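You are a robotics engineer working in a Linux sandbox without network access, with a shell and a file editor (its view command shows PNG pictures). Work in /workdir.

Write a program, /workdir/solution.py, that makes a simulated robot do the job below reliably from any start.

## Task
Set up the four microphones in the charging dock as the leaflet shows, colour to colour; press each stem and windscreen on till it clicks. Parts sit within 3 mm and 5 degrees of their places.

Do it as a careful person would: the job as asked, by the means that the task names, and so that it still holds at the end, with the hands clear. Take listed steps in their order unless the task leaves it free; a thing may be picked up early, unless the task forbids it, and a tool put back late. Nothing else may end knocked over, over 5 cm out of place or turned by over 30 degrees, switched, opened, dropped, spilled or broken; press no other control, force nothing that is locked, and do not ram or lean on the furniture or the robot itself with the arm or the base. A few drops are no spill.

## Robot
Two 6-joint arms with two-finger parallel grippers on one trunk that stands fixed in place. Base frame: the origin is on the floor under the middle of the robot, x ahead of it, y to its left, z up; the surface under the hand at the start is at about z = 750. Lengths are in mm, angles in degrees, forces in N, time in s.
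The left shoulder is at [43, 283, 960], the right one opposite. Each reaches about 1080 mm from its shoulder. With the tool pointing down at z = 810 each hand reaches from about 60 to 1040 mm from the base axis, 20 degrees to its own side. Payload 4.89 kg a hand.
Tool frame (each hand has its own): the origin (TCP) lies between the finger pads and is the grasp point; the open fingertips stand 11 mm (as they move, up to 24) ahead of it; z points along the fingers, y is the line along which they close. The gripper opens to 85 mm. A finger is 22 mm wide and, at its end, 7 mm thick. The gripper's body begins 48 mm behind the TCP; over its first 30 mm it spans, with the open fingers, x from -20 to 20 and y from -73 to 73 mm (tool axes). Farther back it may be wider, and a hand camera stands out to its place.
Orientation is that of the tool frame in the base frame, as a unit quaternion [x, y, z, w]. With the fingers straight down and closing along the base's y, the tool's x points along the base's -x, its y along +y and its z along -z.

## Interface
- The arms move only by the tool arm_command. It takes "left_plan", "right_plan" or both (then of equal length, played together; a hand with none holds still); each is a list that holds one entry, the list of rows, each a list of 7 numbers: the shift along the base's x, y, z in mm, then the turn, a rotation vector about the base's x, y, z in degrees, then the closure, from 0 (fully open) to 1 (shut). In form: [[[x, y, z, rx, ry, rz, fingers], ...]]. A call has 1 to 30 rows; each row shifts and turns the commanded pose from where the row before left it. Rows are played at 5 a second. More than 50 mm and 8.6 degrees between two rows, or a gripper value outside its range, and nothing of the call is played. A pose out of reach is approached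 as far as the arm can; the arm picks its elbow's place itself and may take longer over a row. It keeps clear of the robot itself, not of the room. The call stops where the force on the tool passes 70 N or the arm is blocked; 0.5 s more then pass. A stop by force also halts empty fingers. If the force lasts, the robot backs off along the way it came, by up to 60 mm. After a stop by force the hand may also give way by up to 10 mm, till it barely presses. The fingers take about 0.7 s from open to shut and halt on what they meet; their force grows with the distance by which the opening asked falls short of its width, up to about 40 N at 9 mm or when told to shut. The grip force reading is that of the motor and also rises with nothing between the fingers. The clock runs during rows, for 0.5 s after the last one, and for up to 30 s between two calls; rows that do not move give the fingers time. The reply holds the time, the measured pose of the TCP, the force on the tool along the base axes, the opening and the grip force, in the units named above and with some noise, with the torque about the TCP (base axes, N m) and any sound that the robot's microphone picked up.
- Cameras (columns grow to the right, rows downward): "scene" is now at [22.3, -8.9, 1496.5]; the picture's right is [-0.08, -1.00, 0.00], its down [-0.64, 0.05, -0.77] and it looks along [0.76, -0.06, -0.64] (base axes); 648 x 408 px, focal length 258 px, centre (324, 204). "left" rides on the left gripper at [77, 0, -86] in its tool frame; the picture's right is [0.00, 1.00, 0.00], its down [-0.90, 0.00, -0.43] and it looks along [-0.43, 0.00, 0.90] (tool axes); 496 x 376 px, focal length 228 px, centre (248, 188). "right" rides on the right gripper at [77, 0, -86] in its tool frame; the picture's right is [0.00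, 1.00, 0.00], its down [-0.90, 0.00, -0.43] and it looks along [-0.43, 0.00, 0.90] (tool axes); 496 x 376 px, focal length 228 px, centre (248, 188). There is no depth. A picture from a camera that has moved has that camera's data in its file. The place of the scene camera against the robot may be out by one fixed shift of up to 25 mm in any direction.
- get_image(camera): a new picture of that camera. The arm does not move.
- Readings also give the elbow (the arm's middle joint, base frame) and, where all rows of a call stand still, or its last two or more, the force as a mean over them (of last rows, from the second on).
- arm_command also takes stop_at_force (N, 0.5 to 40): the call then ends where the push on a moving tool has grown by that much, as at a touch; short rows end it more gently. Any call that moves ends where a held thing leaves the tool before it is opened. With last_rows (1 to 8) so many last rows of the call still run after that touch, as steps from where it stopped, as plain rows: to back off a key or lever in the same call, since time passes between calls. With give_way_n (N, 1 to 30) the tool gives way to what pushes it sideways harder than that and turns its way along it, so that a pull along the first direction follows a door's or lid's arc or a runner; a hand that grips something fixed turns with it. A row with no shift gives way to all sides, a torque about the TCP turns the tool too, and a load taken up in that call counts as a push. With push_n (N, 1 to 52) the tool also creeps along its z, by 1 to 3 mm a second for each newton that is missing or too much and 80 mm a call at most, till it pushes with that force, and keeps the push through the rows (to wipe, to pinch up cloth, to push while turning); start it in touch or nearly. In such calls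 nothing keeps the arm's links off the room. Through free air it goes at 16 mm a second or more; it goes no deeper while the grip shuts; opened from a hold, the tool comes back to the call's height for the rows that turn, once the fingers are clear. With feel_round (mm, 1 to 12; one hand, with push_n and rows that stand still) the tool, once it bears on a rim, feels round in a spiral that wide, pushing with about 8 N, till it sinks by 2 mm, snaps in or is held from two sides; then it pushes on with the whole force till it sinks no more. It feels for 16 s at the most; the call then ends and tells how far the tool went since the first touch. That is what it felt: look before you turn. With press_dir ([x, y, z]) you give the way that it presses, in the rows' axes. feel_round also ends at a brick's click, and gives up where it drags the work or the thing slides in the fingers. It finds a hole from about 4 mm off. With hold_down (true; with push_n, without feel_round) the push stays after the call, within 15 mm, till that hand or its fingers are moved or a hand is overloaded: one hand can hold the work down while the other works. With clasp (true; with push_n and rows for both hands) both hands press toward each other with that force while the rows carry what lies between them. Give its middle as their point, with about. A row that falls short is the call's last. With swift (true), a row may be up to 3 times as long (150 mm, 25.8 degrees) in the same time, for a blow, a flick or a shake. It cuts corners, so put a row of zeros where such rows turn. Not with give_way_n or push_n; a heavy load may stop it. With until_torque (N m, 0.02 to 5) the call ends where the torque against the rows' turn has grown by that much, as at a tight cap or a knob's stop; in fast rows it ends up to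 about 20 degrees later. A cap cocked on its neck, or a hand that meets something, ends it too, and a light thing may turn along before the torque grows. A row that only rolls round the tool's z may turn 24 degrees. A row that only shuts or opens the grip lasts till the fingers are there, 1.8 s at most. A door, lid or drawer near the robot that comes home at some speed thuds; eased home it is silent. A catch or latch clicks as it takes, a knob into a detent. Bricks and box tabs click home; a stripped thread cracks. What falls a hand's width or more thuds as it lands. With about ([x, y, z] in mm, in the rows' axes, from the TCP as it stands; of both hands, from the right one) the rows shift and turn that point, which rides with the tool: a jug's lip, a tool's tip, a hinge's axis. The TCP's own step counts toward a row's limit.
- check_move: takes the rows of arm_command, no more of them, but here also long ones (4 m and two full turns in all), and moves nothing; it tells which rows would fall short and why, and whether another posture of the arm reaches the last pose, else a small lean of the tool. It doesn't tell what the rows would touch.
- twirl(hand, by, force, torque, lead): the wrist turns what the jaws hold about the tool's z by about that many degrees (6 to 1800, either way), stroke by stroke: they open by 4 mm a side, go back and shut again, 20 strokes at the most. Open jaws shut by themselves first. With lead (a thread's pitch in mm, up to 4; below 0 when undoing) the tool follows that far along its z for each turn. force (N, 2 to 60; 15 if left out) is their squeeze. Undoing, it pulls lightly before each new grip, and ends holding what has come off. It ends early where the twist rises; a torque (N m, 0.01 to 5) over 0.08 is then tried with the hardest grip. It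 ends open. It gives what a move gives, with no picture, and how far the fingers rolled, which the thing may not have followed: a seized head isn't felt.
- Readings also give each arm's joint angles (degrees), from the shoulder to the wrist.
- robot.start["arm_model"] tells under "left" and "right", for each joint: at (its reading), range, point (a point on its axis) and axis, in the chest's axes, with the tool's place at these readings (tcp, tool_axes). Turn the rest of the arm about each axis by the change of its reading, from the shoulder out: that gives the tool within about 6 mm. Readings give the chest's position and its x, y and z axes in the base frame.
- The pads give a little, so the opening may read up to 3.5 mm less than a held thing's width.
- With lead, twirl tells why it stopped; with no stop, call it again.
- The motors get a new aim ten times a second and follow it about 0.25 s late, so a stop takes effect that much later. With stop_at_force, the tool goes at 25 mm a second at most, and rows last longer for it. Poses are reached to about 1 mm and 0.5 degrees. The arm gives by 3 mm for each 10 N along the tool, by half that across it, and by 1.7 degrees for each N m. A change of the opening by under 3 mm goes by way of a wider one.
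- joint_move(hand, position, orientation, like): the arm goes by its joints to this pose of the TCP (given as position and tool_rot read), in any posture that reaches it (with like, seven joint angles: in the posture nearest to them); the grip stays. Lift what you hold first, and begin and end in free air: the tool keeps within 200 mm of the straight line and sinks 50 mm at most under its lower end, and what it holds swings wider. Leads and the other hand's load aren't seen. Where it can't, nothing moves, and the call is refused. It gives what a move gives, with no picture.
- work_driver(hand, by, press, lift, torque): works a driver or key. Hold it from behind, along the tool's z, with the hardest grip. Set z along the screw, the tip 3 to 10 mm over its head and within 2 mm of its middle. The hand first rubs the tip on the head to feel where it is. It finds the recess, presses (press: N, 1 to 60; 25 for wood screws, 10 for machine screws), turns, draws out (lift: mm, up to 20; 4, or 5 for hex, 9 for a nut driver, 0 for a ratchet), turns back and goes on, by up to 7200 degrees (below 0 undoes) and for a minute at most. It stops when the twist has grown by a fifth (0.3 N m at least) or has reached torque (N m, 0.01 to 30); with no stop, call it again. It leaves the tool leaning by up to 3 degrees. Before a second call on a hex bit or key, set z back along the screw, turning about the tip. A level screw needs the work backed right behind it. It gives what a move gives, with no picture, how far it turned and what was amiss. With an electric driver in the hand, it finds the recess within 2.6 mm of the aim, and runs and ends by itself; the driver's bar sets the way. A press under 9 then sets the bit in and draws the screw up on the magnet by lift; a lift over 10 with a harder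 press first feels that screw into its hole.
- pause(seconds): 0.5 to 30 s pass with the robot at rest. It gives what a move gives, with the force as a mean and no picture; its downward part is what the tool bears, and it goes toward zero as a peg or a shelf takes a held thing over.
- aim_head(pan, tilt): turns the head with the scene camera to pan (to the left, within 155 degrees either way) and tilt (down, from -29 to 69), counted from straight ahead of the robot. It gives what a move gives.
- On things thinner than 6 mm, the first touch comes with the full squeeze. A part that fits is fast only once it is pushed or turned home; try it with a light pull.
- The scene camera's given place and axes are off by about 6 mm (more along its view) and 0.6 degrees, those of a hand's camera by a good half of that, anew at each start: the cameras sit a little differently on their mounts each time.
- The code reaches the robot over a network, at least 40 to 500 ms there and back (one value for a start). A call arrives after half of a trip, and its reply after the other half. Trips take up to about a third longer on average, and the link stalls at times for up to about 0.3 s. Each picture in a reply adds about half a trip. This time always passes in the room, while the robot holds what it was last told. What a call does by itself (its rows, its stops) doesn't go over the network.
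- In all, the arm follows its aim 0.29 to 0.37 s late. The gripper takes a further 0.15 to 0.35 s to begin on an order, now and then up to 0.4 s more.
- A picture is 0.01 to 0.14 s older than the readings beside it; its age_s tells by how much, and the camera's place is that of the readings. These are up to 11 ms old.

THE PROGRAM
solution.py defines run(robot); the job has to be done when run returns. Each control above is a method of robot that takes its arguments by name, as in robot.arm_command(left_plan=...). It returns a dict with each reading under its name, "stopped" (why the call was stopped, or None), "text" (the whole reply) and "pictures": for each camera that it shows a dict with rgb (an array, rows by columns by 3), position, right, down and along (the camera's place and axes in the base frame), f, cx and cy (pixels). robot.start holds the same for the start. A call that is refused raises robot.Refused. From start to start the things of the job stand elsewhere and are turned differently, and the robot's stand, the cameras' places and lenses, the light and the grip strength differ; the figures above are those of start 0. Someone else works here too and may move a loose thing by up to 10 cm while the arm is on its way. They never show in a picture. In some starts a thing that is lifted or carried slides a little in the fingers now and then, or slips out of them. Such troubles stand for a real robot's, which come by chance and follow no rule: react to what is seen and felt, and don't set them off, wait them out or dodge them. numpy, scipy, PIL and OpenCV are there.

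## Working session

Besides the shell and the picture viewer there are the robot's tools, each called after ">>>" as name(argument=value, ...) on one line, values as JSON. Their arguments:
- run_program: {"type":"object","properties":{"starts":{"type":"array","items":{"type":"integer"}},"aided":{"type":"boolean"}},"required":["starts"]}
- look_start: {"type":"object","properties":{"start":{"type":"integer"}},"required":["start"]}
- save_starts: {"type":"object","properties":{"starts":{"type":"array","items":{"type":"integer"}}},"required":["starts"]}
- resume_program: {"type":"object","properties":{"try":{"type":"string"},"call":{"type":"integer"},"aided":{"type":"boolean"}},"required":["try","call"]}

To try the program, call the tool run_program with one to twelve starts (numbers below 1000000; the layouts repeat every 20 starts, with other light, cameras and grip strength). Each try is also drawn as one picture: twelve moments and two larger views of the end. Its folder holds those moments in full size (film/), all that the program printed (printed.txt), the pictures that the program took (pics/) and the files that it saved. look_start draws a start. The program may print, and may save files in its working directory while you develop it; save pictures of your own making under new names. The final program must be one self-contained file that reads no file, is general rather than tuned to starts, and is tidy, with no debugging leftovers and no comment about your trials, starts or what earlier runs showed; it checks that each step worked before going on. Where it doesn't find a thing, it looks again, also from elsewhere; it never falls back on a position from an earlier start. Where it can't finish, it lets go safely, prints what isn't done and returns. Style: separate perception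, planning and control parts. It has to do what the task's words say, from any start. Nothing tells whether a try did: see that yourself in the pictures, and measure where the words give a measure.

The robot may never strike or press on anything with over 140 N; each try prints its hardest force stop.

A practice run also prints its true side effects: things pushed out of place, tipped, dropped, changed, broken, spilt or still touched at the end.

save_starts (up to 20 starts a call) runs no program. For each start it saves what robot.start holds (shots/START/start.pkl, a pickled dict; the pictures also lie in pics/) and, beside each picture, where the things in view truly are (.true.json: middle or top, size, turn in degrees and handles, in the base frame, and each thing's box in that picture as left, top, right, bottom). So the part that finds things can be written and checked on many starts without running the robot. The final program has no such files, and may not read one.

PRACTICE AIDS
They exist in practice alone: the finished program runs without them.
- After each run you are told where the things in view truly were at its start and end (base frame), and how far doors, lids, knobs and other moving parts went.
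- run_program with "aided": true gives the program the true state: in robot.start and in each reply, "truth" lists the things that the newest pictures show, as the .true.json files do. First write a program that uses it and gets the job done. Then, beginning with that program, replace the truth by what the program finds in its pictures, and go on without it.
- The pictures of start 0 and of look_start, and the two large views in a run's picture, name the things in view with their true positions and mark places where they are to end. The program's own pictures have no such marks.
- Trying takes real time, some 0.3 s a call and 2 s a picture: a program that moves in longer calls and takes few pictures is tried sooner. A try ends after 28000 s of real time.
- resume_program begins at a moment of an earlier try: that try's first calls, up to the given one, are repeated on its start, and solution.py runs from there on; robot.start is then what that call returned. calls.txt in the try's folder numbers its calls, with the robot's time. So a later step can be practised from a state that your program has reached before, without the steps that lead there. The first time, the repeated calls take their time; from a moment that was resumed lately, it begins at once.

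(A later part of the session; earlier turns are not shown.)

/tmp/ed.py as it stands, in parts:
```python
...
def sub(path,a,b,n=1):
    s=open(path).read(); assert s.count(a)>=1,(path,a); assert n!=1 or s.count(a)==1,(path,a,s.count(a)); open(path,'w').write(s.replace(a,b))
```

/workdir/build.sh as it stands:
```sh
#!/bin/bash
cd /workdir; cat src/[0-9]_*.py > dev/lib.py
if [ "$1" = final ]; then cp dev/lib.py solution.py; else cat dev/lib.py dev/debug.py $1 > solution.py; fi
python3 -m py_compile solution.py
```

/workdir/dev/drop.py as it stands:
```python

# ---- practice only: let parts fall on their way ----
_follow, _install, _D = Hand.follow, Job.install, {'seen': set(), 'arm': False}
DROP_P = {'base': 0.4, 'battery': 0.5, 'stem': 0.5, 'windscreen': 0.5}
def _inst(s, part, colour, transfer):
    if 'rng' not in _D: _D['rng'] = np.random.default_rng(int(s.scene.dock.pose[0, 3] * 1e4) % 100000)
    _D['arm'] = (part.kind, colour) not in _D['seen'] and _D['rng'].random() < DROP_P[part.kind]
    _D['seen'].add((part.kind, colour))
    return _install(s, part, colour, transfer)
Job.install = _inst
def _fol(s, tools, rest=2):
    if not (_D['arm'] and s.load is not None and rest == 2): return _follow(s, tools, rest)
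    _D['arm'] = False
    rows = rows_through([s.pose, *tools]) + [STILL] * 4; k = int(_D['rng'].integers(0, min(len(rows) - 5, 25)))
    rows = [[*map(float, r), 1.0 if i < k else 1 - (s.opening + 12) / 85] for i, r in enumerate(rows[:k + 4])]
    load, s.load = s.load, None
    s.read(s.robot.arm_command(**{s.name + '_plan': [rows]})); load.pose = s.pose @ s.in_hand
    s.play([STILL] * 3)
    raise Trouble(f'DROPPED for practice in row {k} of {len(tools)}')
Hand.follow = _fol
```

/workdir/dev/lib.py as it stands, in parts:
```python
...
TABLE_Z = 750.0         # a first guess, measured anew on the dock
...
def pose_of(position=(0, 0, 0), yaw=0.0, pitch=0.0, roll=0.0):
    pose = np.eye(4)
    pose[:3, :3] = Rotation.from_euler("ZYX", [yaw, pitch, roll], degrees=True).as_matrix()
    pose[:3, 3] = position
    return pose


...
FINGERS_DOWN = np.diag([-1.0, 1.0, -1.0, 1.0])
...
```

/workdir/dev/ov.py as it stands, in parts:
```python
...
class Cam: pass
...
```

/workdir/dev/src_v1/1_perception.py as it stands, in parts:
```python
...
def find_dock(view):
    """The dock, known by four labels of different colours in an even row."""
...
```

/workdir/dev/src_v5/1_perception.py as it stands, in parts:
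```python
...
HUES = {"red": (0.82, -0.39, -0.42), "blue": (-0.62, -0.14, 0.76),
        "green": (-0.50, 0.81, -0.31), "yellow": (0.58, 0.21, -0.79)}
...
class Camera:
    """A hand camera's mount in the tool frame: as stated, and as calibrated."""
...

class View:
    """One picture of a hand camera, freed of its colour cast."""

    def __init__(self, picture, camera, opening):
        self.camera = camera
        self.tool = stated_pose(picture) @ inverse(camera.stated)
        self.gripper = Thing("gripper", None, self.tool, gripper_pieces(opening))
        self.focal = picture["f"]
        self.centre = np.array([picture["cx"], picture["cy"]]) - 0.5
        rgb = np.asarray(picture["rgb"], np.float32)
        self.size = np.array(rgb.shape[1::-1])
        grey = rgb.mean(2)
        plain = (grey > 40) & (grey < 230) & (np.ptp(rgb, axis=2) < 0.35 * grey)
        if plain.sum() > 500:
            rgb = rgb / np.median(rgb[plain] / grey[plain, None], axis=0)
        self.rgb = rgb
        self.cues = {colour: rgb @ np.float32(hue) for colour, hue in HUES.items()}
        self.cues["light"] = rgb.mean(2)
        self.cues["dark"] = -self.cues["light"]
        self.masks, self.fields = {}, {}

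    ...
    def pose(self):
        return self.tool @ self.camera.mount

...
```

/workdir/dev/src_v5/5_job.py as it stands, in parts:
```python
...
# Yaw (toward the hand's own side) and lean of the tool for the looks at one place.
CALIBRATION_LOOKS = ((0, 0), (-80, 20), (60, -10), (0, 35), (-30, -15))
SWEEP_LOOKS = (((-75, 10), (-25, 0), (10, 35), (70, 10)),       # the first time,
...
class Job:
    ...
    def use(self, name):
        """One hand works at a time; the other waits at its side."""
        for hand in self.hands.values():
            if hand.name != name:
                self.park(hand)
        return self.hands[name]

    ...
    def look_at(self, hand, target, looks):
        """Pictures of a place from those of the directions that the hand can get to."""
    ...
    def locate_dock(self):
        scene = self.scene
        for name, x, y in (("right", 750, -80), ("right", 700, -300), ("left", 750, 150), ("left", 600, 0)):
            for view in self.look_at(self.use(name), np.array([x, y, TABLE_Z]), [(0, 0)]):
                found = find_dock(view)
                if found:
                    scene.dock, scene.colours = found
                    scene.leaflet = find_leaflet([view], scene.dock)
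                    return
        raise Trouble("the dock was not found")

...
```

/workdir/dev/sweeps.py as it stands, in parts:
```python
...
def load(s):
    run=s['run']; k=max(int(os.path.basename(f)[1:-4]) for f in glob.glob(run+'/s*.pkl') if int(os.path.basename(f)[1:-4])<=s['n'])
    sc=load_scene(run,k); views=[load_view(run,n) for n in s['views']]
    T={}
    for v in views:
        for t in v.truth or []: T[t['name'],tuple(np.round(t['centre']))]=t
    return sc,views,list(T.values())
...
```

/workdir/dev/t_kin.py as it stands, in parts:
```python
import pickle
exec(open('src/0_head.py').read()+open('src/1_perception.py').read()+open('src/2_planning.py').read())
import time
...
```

View /tmp/a.png

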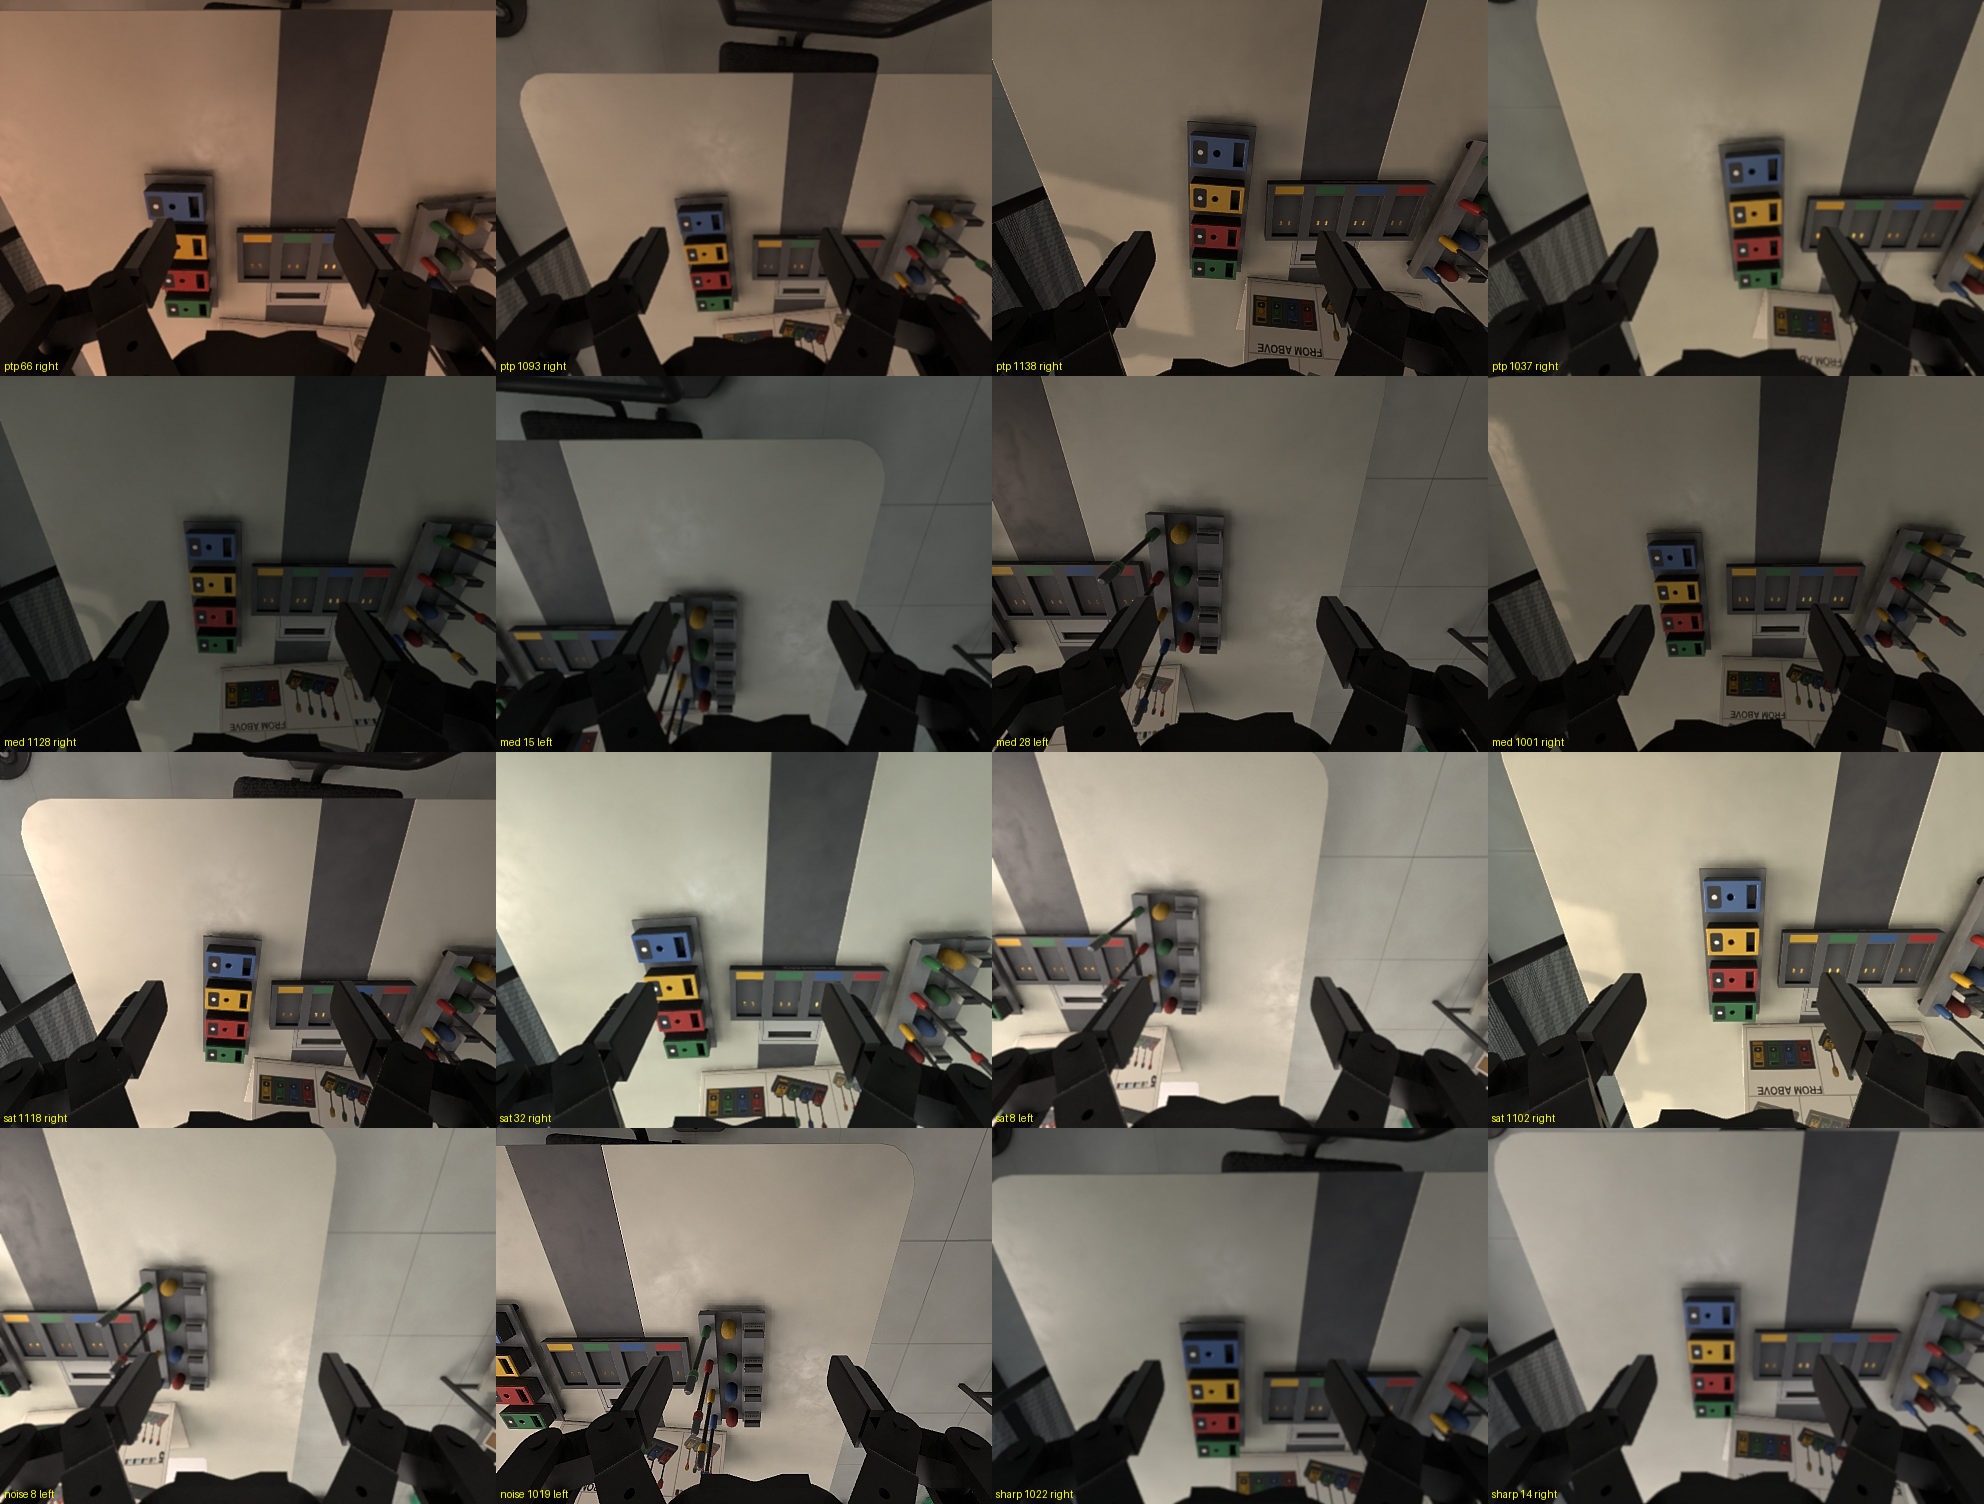

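```bash
cd /workdir && export OMP_NUM_THREADS=1 OPENBLAS_NUM_THREADS=1 && python3 - <<'E'
import sys; sys.path.insert(0,'dev')
from ed import sub
P='src/1_perception.py'
sub(P,"""        rgb = np.asarray(picture["rgb"], np.float32)
        self.size = np.array(rgb.shape[1::-1])
        grey = rgb.mean(2)
        plain = (grey > 40) & (grey < 230) & (np.ptp(rgb, axis=2) < 0.35 * grey)
        if plain.sum() > 500:
            rgb = rgb / np.median(rgb[plain] / grey[plain, None], axis=0)
        self.rgb = rgb
        self.cues = {colour: rgb @ np.float32(hue) for colour, hue in HUES.items()}
        self.cues["light"] = rgb.mean(2)
""","""        self.rgb = without_cast(np.asarray(picture["rgb"], np.float32))
        self.size = np.array(self.rgb.shape[1::-1])
        self.cues = {colour: self.rgb @ np.float32(hue) for colour, hue in HUES.items()}
        self.cues["light"] = self.rgb.mean(2)
""")
sub(P,'''class View:
    """One picture of a hand camera, freed of its colour cast."""
''','''def without_cast(rgb):
    """The picture with the commonest tint made grey: first among all its pixels, then among the pale ones."""
    exposed = (rgb.mean(2) > 35) & (rgb.max(2) < 250)
    for palest in (3.0, 0.35):
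        grey = rgb.mean(2)
        plain = exposed & (np.ptp(rgb, axis=2) < palest * grey)
        if plain.sum() > 500:
            rgb = rgb / np.median(rgb[plain] / grey[plain, None], axis=0).clip(0.3)
    return rgb


class View:
    """One picture of a hand camera."""
''')
P='src/5_job.py'
sub(P,"""        for name, x, y in (("right", 750, -80), ("right", 700, -300), ("left", 750, 150), ("left", 600, 0)):
            for view in self.look_at(self.use(name), np.array([x, y, TABLE_Z]), [(0, 0)]):
""","""        for (x, look), (name, y) in itertools.product(DOCK_LOOKS, DOCK_SIDES):
            for view in self.look_at(self.use(name), np.array([x, y, TABLE_Z]), [look]):
""")
sub(P,"""CALIBRATION_LOOKS =""","""DOCK_LOOKS = ((750, (0, 0)), (850, (-25, 15)), (620, (25, 0)))     # each with how far ahead
DOCK_SIDES = (("right", -80), ("right", -260), ("left", 100), ("left", -80))
CALIBRATION_LOOKS =""")
E
./build.sh final; cat > /tmp/x.py <<'E'
import sys,json; sys.path.insert(0,'dev')
from ov import *
st=pickle.load(open('shots/66/start.pkl','rb'))
for n in ('004_right','006_right'):
    d=json.load(open(f'runs/015_start66/pics/{n}.json')); print(d.keys()) if n[2]=='4' else 0
    P=dict(st['pictures']['right']); P['rgb']=np.asarray(Image.open(f'runs/015_start66/pics/{n}.png').convert('RGB'))
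    for k in ('position','right','down','along'): P[k]=d.get(k,P[k])
    c=Cam(); c.stated=c.mount=Camera(st['pictures']['right'],pose_of(st['right_position'])@FINGERS_DOWN).stated
    f=find_dock(View(P,c,85)); print(n,f and (f[0].pose[:3,3].round(),f[1]))
E
python3 /tmp/x.py
```

```text
dict_keys(['position', 'right', 'down', 'along', 'f', 'cx', 'cy', 'age_s'])
004_right (array([802., -80., 768.]), ['red', 'blue', 'green', 'yellow'])
006_right (array([802., -81., 769.]), ['red', 'blue', 'green', 'yellow'])
```

```bash
cd /workdir && ./build.sh dev/drop.py && cp dev/lib.py dev/sol_016.py
```

```text
(no output)
```

>>> run_program(starts=[66,1128,1022,1118], aided=true)

```text
start 66: the program ran to its end; ended at 2457 s after 1066 calls; force stops 0; side effects: none; picture: runs/023_start66/film.png
truly, at the start (base frame, mm): microphone base middle [821.0, -329.0, 787.0], turned -2.0 degrees; battery pack middle [698.0, 186.0, 790.0], turned -83.0 degrees; microphone base middle [665.0, -324.0, 787.0], turned -2.0 degrees; battery pack middle [775.0, 195.0, 790.0], turned -83.0 degrees; microphone base middle [899.0, -331.0, 787.0], turned -2.0 degrees; battery pack middle [853.0, 204.0, 790.0], turned -83.0 degrees; microphone base middle [743.0, -326.0, 787.0], turned -2.0 degrees; battery pack middle [930.0, 213.0, 790.0], turned -83.0 degrees; gooseneck stem middle [785.0, 108.0, 860.0], turned -83.0 degrees; foam windscreen middle [936.0, 167.0, 790.0], turned -83.0 degrees; gooseneck stem middle [940.0, 126.0, 860.0], turned -83.0 degrees; foam windscreen middle [858.0, 158.0, 790.0], turned -83.0 degrees; gooseneck stem middle [708.0, 99.0, 860.0], turned -83.0 degrees; foam windscreen middle [781.0, 149.0, 790.0], turned -83.0 degrees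; gooseneck stem middle [863.0, 117.0, 860.0], turned -83.0 degrees; foam windscreen middle [703.0, 140.0, 790.0], turned -83.0 degrees
truly, at the end (base frame, mm): microphone base middle [806.0, 25.0, 779.0], turned -90.0 degrees; battery pack middle [835.0, -194.0, 790.0], turned -90.0 degrees; microphone base middle [806.0, -49.0, 779.0], turned -90.0 degrees; battery pack middle [837.0, -122.0, 790.0], turned 90.0 degrees; microphone base middle [807.0, -122.0, 779.0], turned -90.0 degrees; battery pack middle [836.0, -49.0, 790.0], turned -90.0 degrees; microphone base middle [805.0, -194.0, 779.0], turned -90.0 degrees; battery pack middle [836.0, 25.0, 790.0], turned 90.0 degrees; gooseneck stem middle [803.0, 25.0, 871.0], turned -150.0 degrees; foam windscreen middle [803.0, 25.0, 953.0], turned -12.0 degrees; gooseneck stem middle [803.0, -49.0, 871.0], turned -30.0 degrees; foam windscreen middle [803.0, -49.0, 953.0], turned -106.0 degrees; gooseneck stem middle [804.0, -122.0, 871.0], turned -89.0 degrees; foam windscreen middle [804.0, -122.0, 953.0], turned -157.0 degrees; gooseneck stem middle [802.0, -194.0, 871.0], turned 48.0 degrees; foam windscreen middle [802.0, -194.0, 953.0], turned -18.0 degrees
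6.2 -49.7 771.7] yaw 0.2 tilt 0.2 moved [-1.1 -1.  -0.2] truth [837.0, -49.0, 790.0] yaw -90.0 tilt 0 err [-0.7 -0.7  1.7] pred  [0.4 0.4 2. ]
== install blue windscreen blue left h19 w28 lean -55 short 0.0 tw0.0 m1.0
   [1051] t2420.0 r 18r d[-311.3 -449.9  100.7]  at [480.4, -479.0, 1091.2] F [0.3, 0.1, -0.4] w 85.3 0.1   
   [1052] t2422.2 l 3r d[0. 0. 0.]  at [480.1, 477.8, 1091.4] F [0.5, -0.1, 0.3] w 40.2 0.1   
   [1053] t2427.2 l 21r d[ 459.2 -413.  -269.2]  at [939.6, 66.8, 823.2] F [1.0, 0.9, -0.3] w 40.2 0.0   
   fit blue windscreen v[1054] s0.99 n113 at [948.4  37.2 764.3] yaw -164.7 tilt 90.0 moved [-0.4  1.1 -0.1] truth [943.0, 56.0, 764.0] yaw 14.0 tilt 89 err [0.2 0.5 0.3] pred  [ 0.9 -0.5  0.4]
   [1055] t2429.4 l 6r d[ -2.   -0.6 -21.1] {'stop_at_force': 8.0} at [938.3, 66.2, 801.7] F [-0.9, -0.1, 0.6] w 40.2 0.1   
   [1056] t2431.6 l 7r d[  0.    0.  -21.6] {'stop_at_force': 8.0} at [936.9, 67.4, 779.6] F [-0.3, -0.8, 0.8] w 40.2 0.0   
   [1057] t2433.6 l 3r d[0. 0. 0.]  at [936.9, 67.3, 779.7] F [0.6, -0.5, -0.3] w 27.0 36.7   
   [1058] t2435.8 l 7r d[ 0.  0. 52.]  at [937.3, 67.5, 832.3] F [-0.2, -0.3, -0.9] w 27.0 36.4   
   [1059] t2442.5 l 26r d[-149.3 -115.5  187. ]  at [788.7, -49.6, 1019.1] F [-0.5, 0.3, 0.1] w 27.0 37.3   
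   fit held blue windscreen v[1060] s0.89 n96 at [804.5 -49.1 987.3] tilt 0.4 moved [-0.4  1.6 -0.1] truth [802.0, -49.0, 1006.0] yaw -106.0 tilt 2 err [2.5 0.1 1.3] pred  [ 3.  -1.6  1.4]
   fit blue stem v[1060] s0.90 n187 at [801.9 -48.7 784.1] yaw 0.1 tilt 0.2 moved [-1.   0.4  0.1] truth [804.0, -49.0, 871.0] yaw -30.0 tilt 0 err [-1.8  0.3  1.6] pred  [-0.7 -0.2  1.5]
   [1061] t2444.8 l 6r d[ -1.9   0.3 -23.1] {'stop_at_force': 8.0} at [787.2, -48.9, 996.6] F [0.4, 0.1, -0.8] w 27.0 36.9   
   [1062] t2448.1 l 14r d[  0.    0.  -33.5] {'stop_at_force': 6} at [785.5, -48.5, 967.7] F [-0.2, 0.8, 1.6] w 27.0 37.3 STOP stopped in row 13 (left hand): touch  ('HEARD', 'snap')
   [1063] t2450.0 l 3r d[0. 0. 0.]  at [785.5, -48.4, 967.7] F [0.0, -0.1, 0.7] w 38.0 0.0   
   [1064] t2452.0 l 6r d[ 0.  0. 42.]  at [785.7, -48.5, 1008.8] F [0.5, -0.1, 0.3] w 38.0 0.1   
   fit blue windscreen v[1065] s0.79 n141 at [803.5 -48.5 934.8] yaw 15.4 tilt 0.2 moved [ 1.1  0.2 -0.3] truth [803.0, -49.0, 953.0] yaw -106.0 tilt 0 err [0.6 0.5 1.8] pred  [-0.5  0.3  2.1]
   [1066] t2457.2 l 20r d[-306.7  528.8   81.7]  at [480.0, 480.6, 1090.7] F [0.1, -0.1, -0.2] w 38.0 0.1   
All four microphones are set up.
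cpu 324.6
-

start 1128: the program ran to its end; ended at 1723 s after 803 calls; force stops 0; side effects: none; picture: runs/023_start1128/film.png
truly, at the start (base frame, mm): microphone base middle [841.0, -309.0, 787.0], turned 0.0 degrees; battery pack middle [676.0, 194.0, 790.0], turned -93.0 degrees; microphone base middle [685.0, -308.0, 787.0], turned 0.0 degrees; battery pack middle [754.0, 190.0, 790.0], turned -93.0 degrees; microphone base middle [919.0, -309.0, 787.0], turned 0.0 degrees; battery pack middle [832.0, 186.0, 790.0], turned -93.0 degrees; microphone base middle [763.0, -308.0, 787.0], turned 0.0 degrees; battery pack middle [910.0, 182.0, 790.0], turned -93.0 degrees; gooseneck stem middle [750.0, 103.0, 860.0], turned -93.0 degrees; foam windscreen middle [908.0, 136.0, 790.0], turned -93.0 degrees; gooseneck stem middle [905.0, 95.0, 860.0], turned -93.0 degrees; foam windscreen middle [830.0, 140.0, 790.0], turned -93.0 degrees; gooseneck stem middle [672.0, 108.0, 860.0], turned -93.0 degrees; foam windscreen middle [752.0, 144.0, 790.0], turned -93.0 degrees; gooseneck stem middle [827.0, 99.0, 860.0], turned -93.0 degrees; foam windscreen middle [674.0, 149.0, 790.0], turned -93.0 degrees
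truly, at the end (base frame, mm): microphone base middle [805.0, 23.0, 779.0], turned -90.0 degrees; battery pack middle [835.0, -195.0, 790.0], turned 90.0 degrees; microphone base middle [805.0, -50.0, 779.0], turned -90.0 degrees; battery pack middle [835.0, 23.0, 790.0], turned 90.0 degrees; microphone base middle [805.0, -121.0, 779.0], turned -90.0 degrees; battery pack middle [835.0, -121.0, 790.0], turned -90.0 degrees; microphone base middle [805.0, -195.0, 779.0], turned -90.0 degrees; battery pack middle [835.0, -49.0, 790.0], turned -89.0 degrees; gooseneck stem middle [802.0, 23.0, 871.0], turned -94.0 degrees; foam windscreen middle [802.0, 23.0, 953.0], turned -166.0 degrees; gooseneck stem middle [802.0, -50.0, 871.0], turned -82.0 degrees; foam windscreen middle [802.0, -50.0, 953.0], turned -34.0 degrees; gooseneck stem middle [802.0, -121.0, 871.0], turned -94.0 degrees; foam windscreen middle [802.0, -121.0, 953.0], turned -13.0 degrees; gooseneck stem middle [802.0, -195.0, 871.0], turned 34.0 degrees; foam windscreen middle [802.0, -195.0, 953.0], turned -1.0 degrees
.4] F [-0.1, -1.2, -0.1] w 27.8 40.1   
   [785] t1682.8 l 7r d[ 0.  0. 52.]  at [908.3, 136.2, 854.6] F [-0.4, -0.8, -0.1] w 27.8 39.6   
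   [786] t1687.0 l 16r d[-105.7 -112.5  161.7]  at [801.7, 24.7, 1016.2] F [0.2, 0.6, -0.9] w 27.8 39.5   
   fit held red windscreen v[787] s0.86 n108 at [803.   25.2 984.2] tilt 1.9 moved [ 1.3  0.3 -0.7] truth [801.0, 25.0, 1004.0] yaw -165.0 tilt 0 err [1.3 0.3 0.2] pred  [ 0.6 -0.1  0.9]
   fit red stem v[787] s0.85 n98 at [803.5  24.  782.1] yaw -0.5 tilt 0.2 moved [ 0.3  0.2 -0. ] truth [803.0, 24.0, 871.0] yaw -94.0 tilt 0 err [ 0.2  0.1 -0.4] pred  [-0.1 -0.1 -0.4]
   [788] t1689.2 l 6r d[  0.9  -1.2 -22. ] {'stop_at_force': 8.0} at [802.2, 23.3, 993.2] F [-0.2, 0.5, 0.0] w 27.8 39.4   
   [789] t1692.3 l 13r d[  0.    0.  -32.6] {'stop_at_force': 6} at [803.1, 23.4, 965.7] F [-0.8, 0.3, -0.1] w 27.8 39.8 STOP stopped in row 13 (left hand): touch  ('HEARD', 'snap')
   [790] t1694.0 l 3r d[0. 0. 0.]  at [803.1, 23.4, 965.7] F [-0.6, -0.5, 0.3] w 38.9 0.1   
   [791] t1695.9 l 6r d[ 0.  0. 42.]  at [803.0, 22.3, 1007.5] F [0.7, 0.6, 0.2] w 38.9 0.1   
   fit red windscreen v[792] s1.00 n101 at [803.5  23.8 933.2] yaw 29.6 tilt 0.2 moved [ 0.5 -0.3  0. ] truth [802.0, 23.0, 953.0] yaw -166.0 tilt 0 err [1.4 0.8 0.2] pred  [0.9 1.1 0.1]
== sweep [806. -85. 773.]
   [793] t1700.6 l 19r d[-322.9  457.9   83.4]  at [479.7, 481.3, 1090.3] F [-0.2, -0.4, 0.1] w 38.9 0.1   
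   [794] t1704.9 r 17r d[310.5 379.8 -85.8]  at [794.0, -100.0, 1005.3] F [0.1, -0.2, -0.8] w 38.7 0.1   
   [795] t1706.7 r 3r d[0. 0. 0.]  at [794.0, -100.1, 1005.4] F [0.8, 0.3, 0.6] w 85.0 0.1   
   [797] t1710.3 r 13r d[-64.5   5.5 -13. ]  at [728.4, -94.3, 992.8] F [0.2, 0.0, -0.2] w 85.0 0.1   
   [799] t1713.5 r 11r d[-31.  104.9 -39.7]  at [697.0, 9.6, 952.0] F [-0.1, -0.7, 0.4] w 85.0 0.0   
   [801] t1717.2 r 14r d[112.1 -36.7  46.5]  at [809.6, -26.8, 998.6] F [0.1, 0.0, -1.4] w 85.0 0.1   
   fit blue windscreen v[796, 798, 800, 802] s0.68 n419 at [802.9 -49.1 933.2] yaw 1.0 tilt 0.2 moved [ 0.2 -0.1 -1.3] truth [802.0, -50.0, 953.0] yaw -34.0 tilt 0 err [0.9 0.9 0.2] pred  [0.8 1.  1.5]
   fit blue battery v[796, 798, 800, 802] s0.68 n297 at [835.6 -49.3 770.9] yaw -1.4 tilt 0.2 moved [-1.3 -0.6 -0.6] truth [835.0, -49.0, 790.0] yaw -89.0 tilt 0 err [ 0.6 -0.3  0.9] pred  [1.8 0.3 1.5]
   [803] t1722.6 r 18r d[-330.7 -453.4   92.1]  at [477.6, -478.5, 1093.4] F [-0.1, 0.6, -0.6] w 85.0 0.1   
All four microphones are set up.
cpu 214.3
-

start 1022: the program ran to its end; ended at 1475 s after 697 calls; force stops 0; side effects: none; picture: runs/023_start1022/film.png
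truly, at the start (base frame, mm): microphone base middle [819.0, -324.0, 787.0], turned 0.0 degrees; battery pack middle [670.0, 195.0, 790.0], turned -93.0 degrees; microphone base middle [663.0, -325.0, 787.0], turned 0.0 degrees; battery pack middle [748.0, 191.0, 790.0], turned -93.0 degrees; microphone base middle [897.0, -324.0, 787.0], turned 0.0 degrees; battery pack middle [860.0, 132.0, 790.0], turned 101.0 degrees; microphone base middle [741.0, -324.0, 787.0], turned 0.0 degrees; battery pack middle [903.0, 183.0, 790.0], turned -93.0 degrees; gooseneck stem middle [743.0, 104.0, 860.0], turned -93.0 degrees; foam windscreen middle [901.0, 137.0, 790.0], turned -93.0 degrees; gooseneck stem middle [899.0, 96.0, 860.0], turned -93.0 degrees; foam windscreen middle [823.0, 141.0, 790.0], turned -93.0 degrees; gooseneck stem middle [665.0, 108.0, 860.0], turned -93.0 degrees; foam windscreen middle [745.0, 145.0, 790.0], turned -93.0 degrees; gooseneck stem middle [821.0, 100.0, 860.0], turned -93.0 degrees; foam windscreen middle [667.0, 149.0, 790.0], turned -93.0 degrees
truly, at the end (base frame, mm): microphone base middle [805.0, 24.0, 779.0], turned -90.0 degrees; battery pack middle [835.0, -194.0, 790.0], turned -90.0 degrees; microphone base middle [806.0, -48.0, 779.0], turned -90.0 degrees; battery pack middle [835.0, -123.0, 790.0], turned -89.0 degrees; microphone base middle [806.0, -122.0, 779.0], turned -90.0 degrees; battery pack middle [835.0, 23.0, 790.0], turned -90.0 degrees; microphone base middle [805.0, -195.0, 779.0], turned -90.0 degrees; battery pack middle [836.0, -48.0, 790.0], turned -90.0 degrees; gooseneck stem middle [802.0, 24.0, 871.0], turned -86.0 degrees; foam windscreen middle [802.0, 24.0, 953.0], turned -179.0 degrees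; gooseneck stem middle [803.0, -48.0, 871.0], turned -94.0 degrees; foam windscreen middle [803.0, -48.0, 953.0], turned -5.0 degrees; gooseneck stem middle [803.0, -122.0, 871.0], turned 64.0 degrees; foam windscreen middle [803.0, -122.0, 953.0], turned 95.0 degrees; gooseneck stem middle [802.0, -195.0, 871.0], turned -116.0 degrees; foam windscreen middle [802.0, -195.0, 953.0], turned -146.0 degrees
at [804.5  23.6 984.5] tilt 1.0 moved [ 1.  -1.  -0.8] truth [803.0, 24.0, 1004.0] yaw -179.0 tilt 0 err [ 1.1 -0.4  0.5] pred  [0.6 0.6 1.3]
   fit red stem v[679] s0.80 n101 at [803.2  23.9 782.6] yaw -0.5 tilt 0.1 moved [ 0.4 -0.2 -0. ] truth [803.0, 24.0, 871.0] yaw -87.0 tilt 0 err [ 0.4 -0.1  0.1] pred  [-0.1  0.1  0.1]
   [680] t1441.2 l 6r d[ -0.5   0.3 -21.9] {'stop_at_force': 8.0} at [804.0, 24.9, 993.7] F [-0.1, -0.1, 0.1] w 27.6 30.1   
   [681] t1442.2 l 2r d[ 0.6 -0.5 -0. ] {'stop_at_force': 8.0} at [805.3, 24.8, 994.0] F [-0.3, -0.1, 0.2] w 27.6 29.3   
   [682] t1443.3 l 2r d[-0.5 -0.4 -0.3] {'stop_at_force': 8.0} at [805.2, 24.8, 994.1] F [-0.8, -0.4, -0.8] w 27.6 29.8   
   [683] t1444.4 l 2r d[-0.4 -0.4 -0.3] {'stop_at_force': 8.0} at [803.7, 23.6, 992.7] F [0.9, 0.1, 0.0] w 27.6 29.9   
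   [684] t1447.5 l 13r d[  0.    0.  -32.4] {'stop_at_force': 6} at [804.6, 23.7, 964.8] F [-0.6, 1.3, 0.2] w 27.6 30.2 STOP stopped in row 13 (left hand): touch  ('HEARD', 'snap')
   [685] t1449.2 l 3r d[0. 0. 0.]  at [804.7, 23.7, 964.8] F [-0.3, -0.2, -0.4] w 39.0 0.1   
   [686] t1451.0 l 6r d[ 0.  0. 42.]  at [805.5, 22.4, 1006.8] F [0.4, 0.1, 0.0] w 39.0 0.1   
   fit red windscreen v[687] s1.00 n103 at [802.7  23.6 933.6] yaw -105.0 tilt 0.1 moved [-0.7 -0.3 -0. ] truth [802.0, 24.0, 953.0] yaw -179.0 tilt 0 err [ 0.8 -0.4  0.6] pred  [ 1.5 -0.1  0.6]
== sweep [806. -86. 772.]
   [688] t1455.8 l 19r d[-325.5  457.5   83.6]  at [479.3, 481.7, 1090.1] F [1.2, 0.3, 0.3] w 39.0 0.0   
   [689] t1459.9 r 17r d[315.5 384.8 -86.4]  at [797.9, -94.6, 1003.1] F [-0.2, -0.2, -0.2] w 85.1 0.0   
   [691] t1463.4 r 13r d[-61.4  -1.4 -12.3]  at [735.8, -98.4, 990.1] F [0.3, 0.0, -0.7] w 85.1 0.1   
   [693] t1466.5 r 11r d[-34.7 103.4 -36.2]  at [701.1, 6.2, 953.5] F [-0.2, 0.1, 0.2] w 85.1 0.1   
   [695] t1470.2 r 14r d[107.  -39.5  42.5]  at [811.3, -33.5, 994.5] F [-0.5, -0.2, 0.0] w 85.1 0.1   
   fit blue battery v[690, 692, 694, 696] s0.67 n300 at [835.7 -49.3 770.3] yaw 0.4 tilt 0.2 moved [-1.1 -0.9 -0.3] truth [836.0, -48.0, 790.0] yaw -90.0 tilt 0 err [-0.2 -1.3  0.3] pred  [ 0.8 -0.3  0.6]
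   fit green windscreen v[690, 692, 694, 696] s0.70 n398 at [ 802.2 -123.   932.8] yaw -3.8 tilt 0.3 moved [-1.3 -0.4 -0.5] truth [803.0, -122.0, 953.0] yaw 95.0 tilt 0 err [-0.7 -1.  -0.2] pred  [ 0.5 -0.6  0.4]
   [697] t1475.4 r 18r d[-330.8 -446.1   95.8]  at [477.2, -480.9, 1091.1] F [0.4, -0.1, 0.7] w 85.1 0.0   
All four microphones are set up.
cpu 191.8
-

start 1118: the program ran to its end; ended at 1769 s after 818 calls; force stops 0; side effects: none; picture: runs/023_start1118/film.png
truly, at the start (base frame, mm): microphone base middle [828.0, -327.0, 787.0], turned -5.0 degrees; battery pack middle [696.0, 201.0, 790.0], turned -94.0 degrees; microphone base middle [672.0, -314.0, 787.0], turned -5.0 degrees; battery pack middle [774.0, 196.0, 790.0], turned -94.0 degrees; microphone base middle [906.0, -334.0, 787.0], turned -5.0 degrees; battery pack middle [851.0, 190.0, 790.0], turned -94.0 degrees; microphone base middle [750.0, -321.0, 787.0], turned -5.0 degrees; battery pack middle [929.0, 185.0, 790.0], turned -94.0 degrees; gooseneck stem middle [767.0, 109.0, 860.0], turned -94.0 degrees; foam windscreen middle [926.0, 139.0, 790.0], turned -94.0 degrees; gooseneck stem middle [923.0, 98.0, 860.0], turned -94.0 degrees; foam windscreen middle [848.0, 144.0, 790.0], turned -94.0 degrees; gooseneck stem middle [690.0, 114.0, 860.0], turned -94.0 degrees; foam windscreen middle [770.0, 150.0, 790.0], turned -94.0 degrees; gooseneck stem middle [845.0, 103.0, 860.0], turned -94.0 degrees; foam windscreen middle [693.0, 155.0, 790.0], turned -94.0 degrees
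truly, at the end (base frame, mm): microphone base middle [805.0, 23.0, 779.0], turned -90.0 degrees; battery pack middle [835.0, -195.0, 790.0], turned -90.0 degrees; microphone base middle [805.0, -49.0, 779.0], turned -91.0 degrees; battery pack middle [836.0, -123.0, 790.0], turned -90.0 degrees; microphone base middle [806.0, -123.0, 779.0], turned -90.0 degrees; battery pack middle [836.0, 23.0, 790.0], turned -90.0 degrees; microphone base middle [806.0, -195.0, 779.0], turned -90.0 degrees; battery pack middle [835.0, -50.0, 790.0], turned -91.0 degrees; gooseneck stem middle [802.0, 23.0, 871.0], turned 139.0 degrees; foam windscreen middle [802.0, 23.0, 953.0], turned -53.0 degrees; gooseneck stem middle [802.0, -49.0, 871.0], turned -83.0 degrees; foam windscreen middle [802.0, -49.0, 953.0], turned -25.0 degrees; gooseneck stem middle [803.0, -123.0, 871.0], turned 140.0 degrees; foam windscreen middle [803.0, -123.0, 953.0], turned -169.0 degrees; gooseneck stem middle [803.0, -195.0, 871.0], turned -172.0 degrees; foam windscreen middle [803.0, -195.0, 953.0], turned 24.0 degrees
eft hand): touch  
   [797] t1728.6 l 19r d[  0.    0.  -32.9] {'stop_at_force': 13} at [785.8, 21.8, 987.2] F [-0.4, 0.0, 1.6] w 28.0 36.7 STOP stopped in row 6 (left hand): touch  
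   [798] t1730.3 l 5r d[ 0.   0.  26.6]  at [784.9, 22.4, 1013.7] F [0.6, 0.4, -0.4] w 28.0 37.0   
   [799] t1731.6 l 3r d[1.  0.2 0.3]  at [786.5, 22.3, 1013.5] F [-0.2, 0.2, -0.2] w 28.0 37.0   
   fit held red windscreen v[800] s0.94 n97 at [801.5  22.3 986.4] tilt 0.3 moved [-0.1  0.1  0. ] truth [799.0, 22.0, 1005.0] yaw -53.0 tilt 1 err [2.6 0.3 1.4] pred  [2.6 0.3 1.4]
   fit red stem v[800] s0.97 n187 at [800.2  22.1 783.4] yaw -0.0 tilt 0.3 moved [0.2 0.  0.1] truth [802.0, 23.0, 871.0] yaw 139.0 tilt 0 err [-2.  -0.4  0.9] pred  [-2.1 -0.5  0.9]
   [801] t1733.8 l 6r d[  0.7   0.8 -23. ] {'stop_at_force': 8.0} at [787.5, 24.1, 991.6] F [-0.6, -0.1, 0.2] w 28.0 37.2   
   [802] t1734.9 l 2r d[ 0.8 -1.  -0.5] {'stop_at_force': 8.0} at [787.3, 23.1, 990.5] F [0.0, 1.2, 0.5] w 28.0 36.7   
   [803] t1736.1 l 2r d[ 1.  -0.2  0.4] {'stop_at_force': 8.0} at [789.2, 22.9, 990.6] F [-0.1, 1.1, -0.7] w 28.0 36.9   
   [804] t1737.2 l 2r d[-0.5 -0.   0.3] {'stop_at_force': 8.0} at [789.2, 21.8, 990.4] F [-0.6, -0.6, 0.5] w 28.0 36.1   
   [805] t1740.3 l 13r d[  0.    0.  -32.8] {'stop_at_force': 6} at [788.4, 22.8, 961.7] F [1.2, 0.1, 0.9] w 28.0 37.6 STOP stopped in row 12 (left hand): touch  ('HEARD', 'snap')
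   [806] t1742.0 l 3r d[0. 0. 0.]  at [788.4, 22.8, 961.7] F [0.0, -0.3, 0.3] w 38.7 0.1   
   [807] t1743.9 l 6r d[ 0.  0. 42.]  at [788.8, 22.9, 1003.6] F [0.1, -0.1, 0.3] w 38.7 0.0   
   fit red windscreen v[808] s0.87 n151 at [803.   23.  933.8] yaw -14.8 tilt 0.3 moved [ 3.1  0.1 -0.6] truth [802.0, 23.0, 953.0] yaw -53.0 tilt 0 err [1.  0.1 0.8] pred  [-2.1 -0.   1.4]
== sweep [806. -85. 771.]
   [809] t1748.7 l 19r d[-309.8  457.5   85.7]  at [477.1, 480.2, 1088.6] F [-0.1, -0.2, -0.1] w 38.7 0.1   
   [810] t1752.7 r 16r d[310.5 341.6 -93.1]  at [790.3, -139.6, 996.8] F [0.2, -1.1, -0.1] w 85.4 0.0   
   [812] t1755.9 r 11r d[-0.4 48.5  6.4]  at [790.3, -92.4, 1003.8] F [-1.0, -0.5, 0.5] w 85.4 0.1   
   [814] t1759.5 r 13r d[-125.    33.   -51.3]  at [664.9, -59.2, 951.8] F [0.0, -0.1, -0.1] w 85.4 0.1   
   [816] t1763.5 r 15r d[123.3  27.1  45.1]  at [787.6, -31.0, 997.9] F [0.6, -0.2, -0.5] w 85.4 0.1   
   [818] t1768.9 r 18r d[-308.3 -449.2   91.4]  at [478.6, -480.0, 1088.7] F [-0.3, -0.1, 0.4] w 85.4 0.1   
All four microphones are set up.
cpu 204.9
-
```

```bash
cd /workdir && ls && ls runs | tail -20 && wc -l src/* && cat build.sh
```

```text
__pycache__
build.sh
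dev
pics
runs
shots
solution.py
src
start0
011_start13
011_start14
011_start15
011_start16
012_start40
012_start42
012_start57
013_start13
013_start14
013_start15
013_start16
014_start16
015_start102
015_start43
015_start66
015_start87
023_start1022
023_start1118
023_start1128
023_start66
  132 src/0_head.py
  441 src/1_perception.py
  361 src/2_search.py
  647 src/3_planning.py
  100 src/4_control.py
  334 src/5_job.py
 2015 total
#!/bin/bash
cd /workdir; cat src/[0-9]_*.py > dev/lib.py
if [ "$1" = final ]; then cp dev/lib.py solution.py; else cat dev/lib.py dev/debug.py $1 > solution.py; fi
python3 -m py_compile solution.py
```

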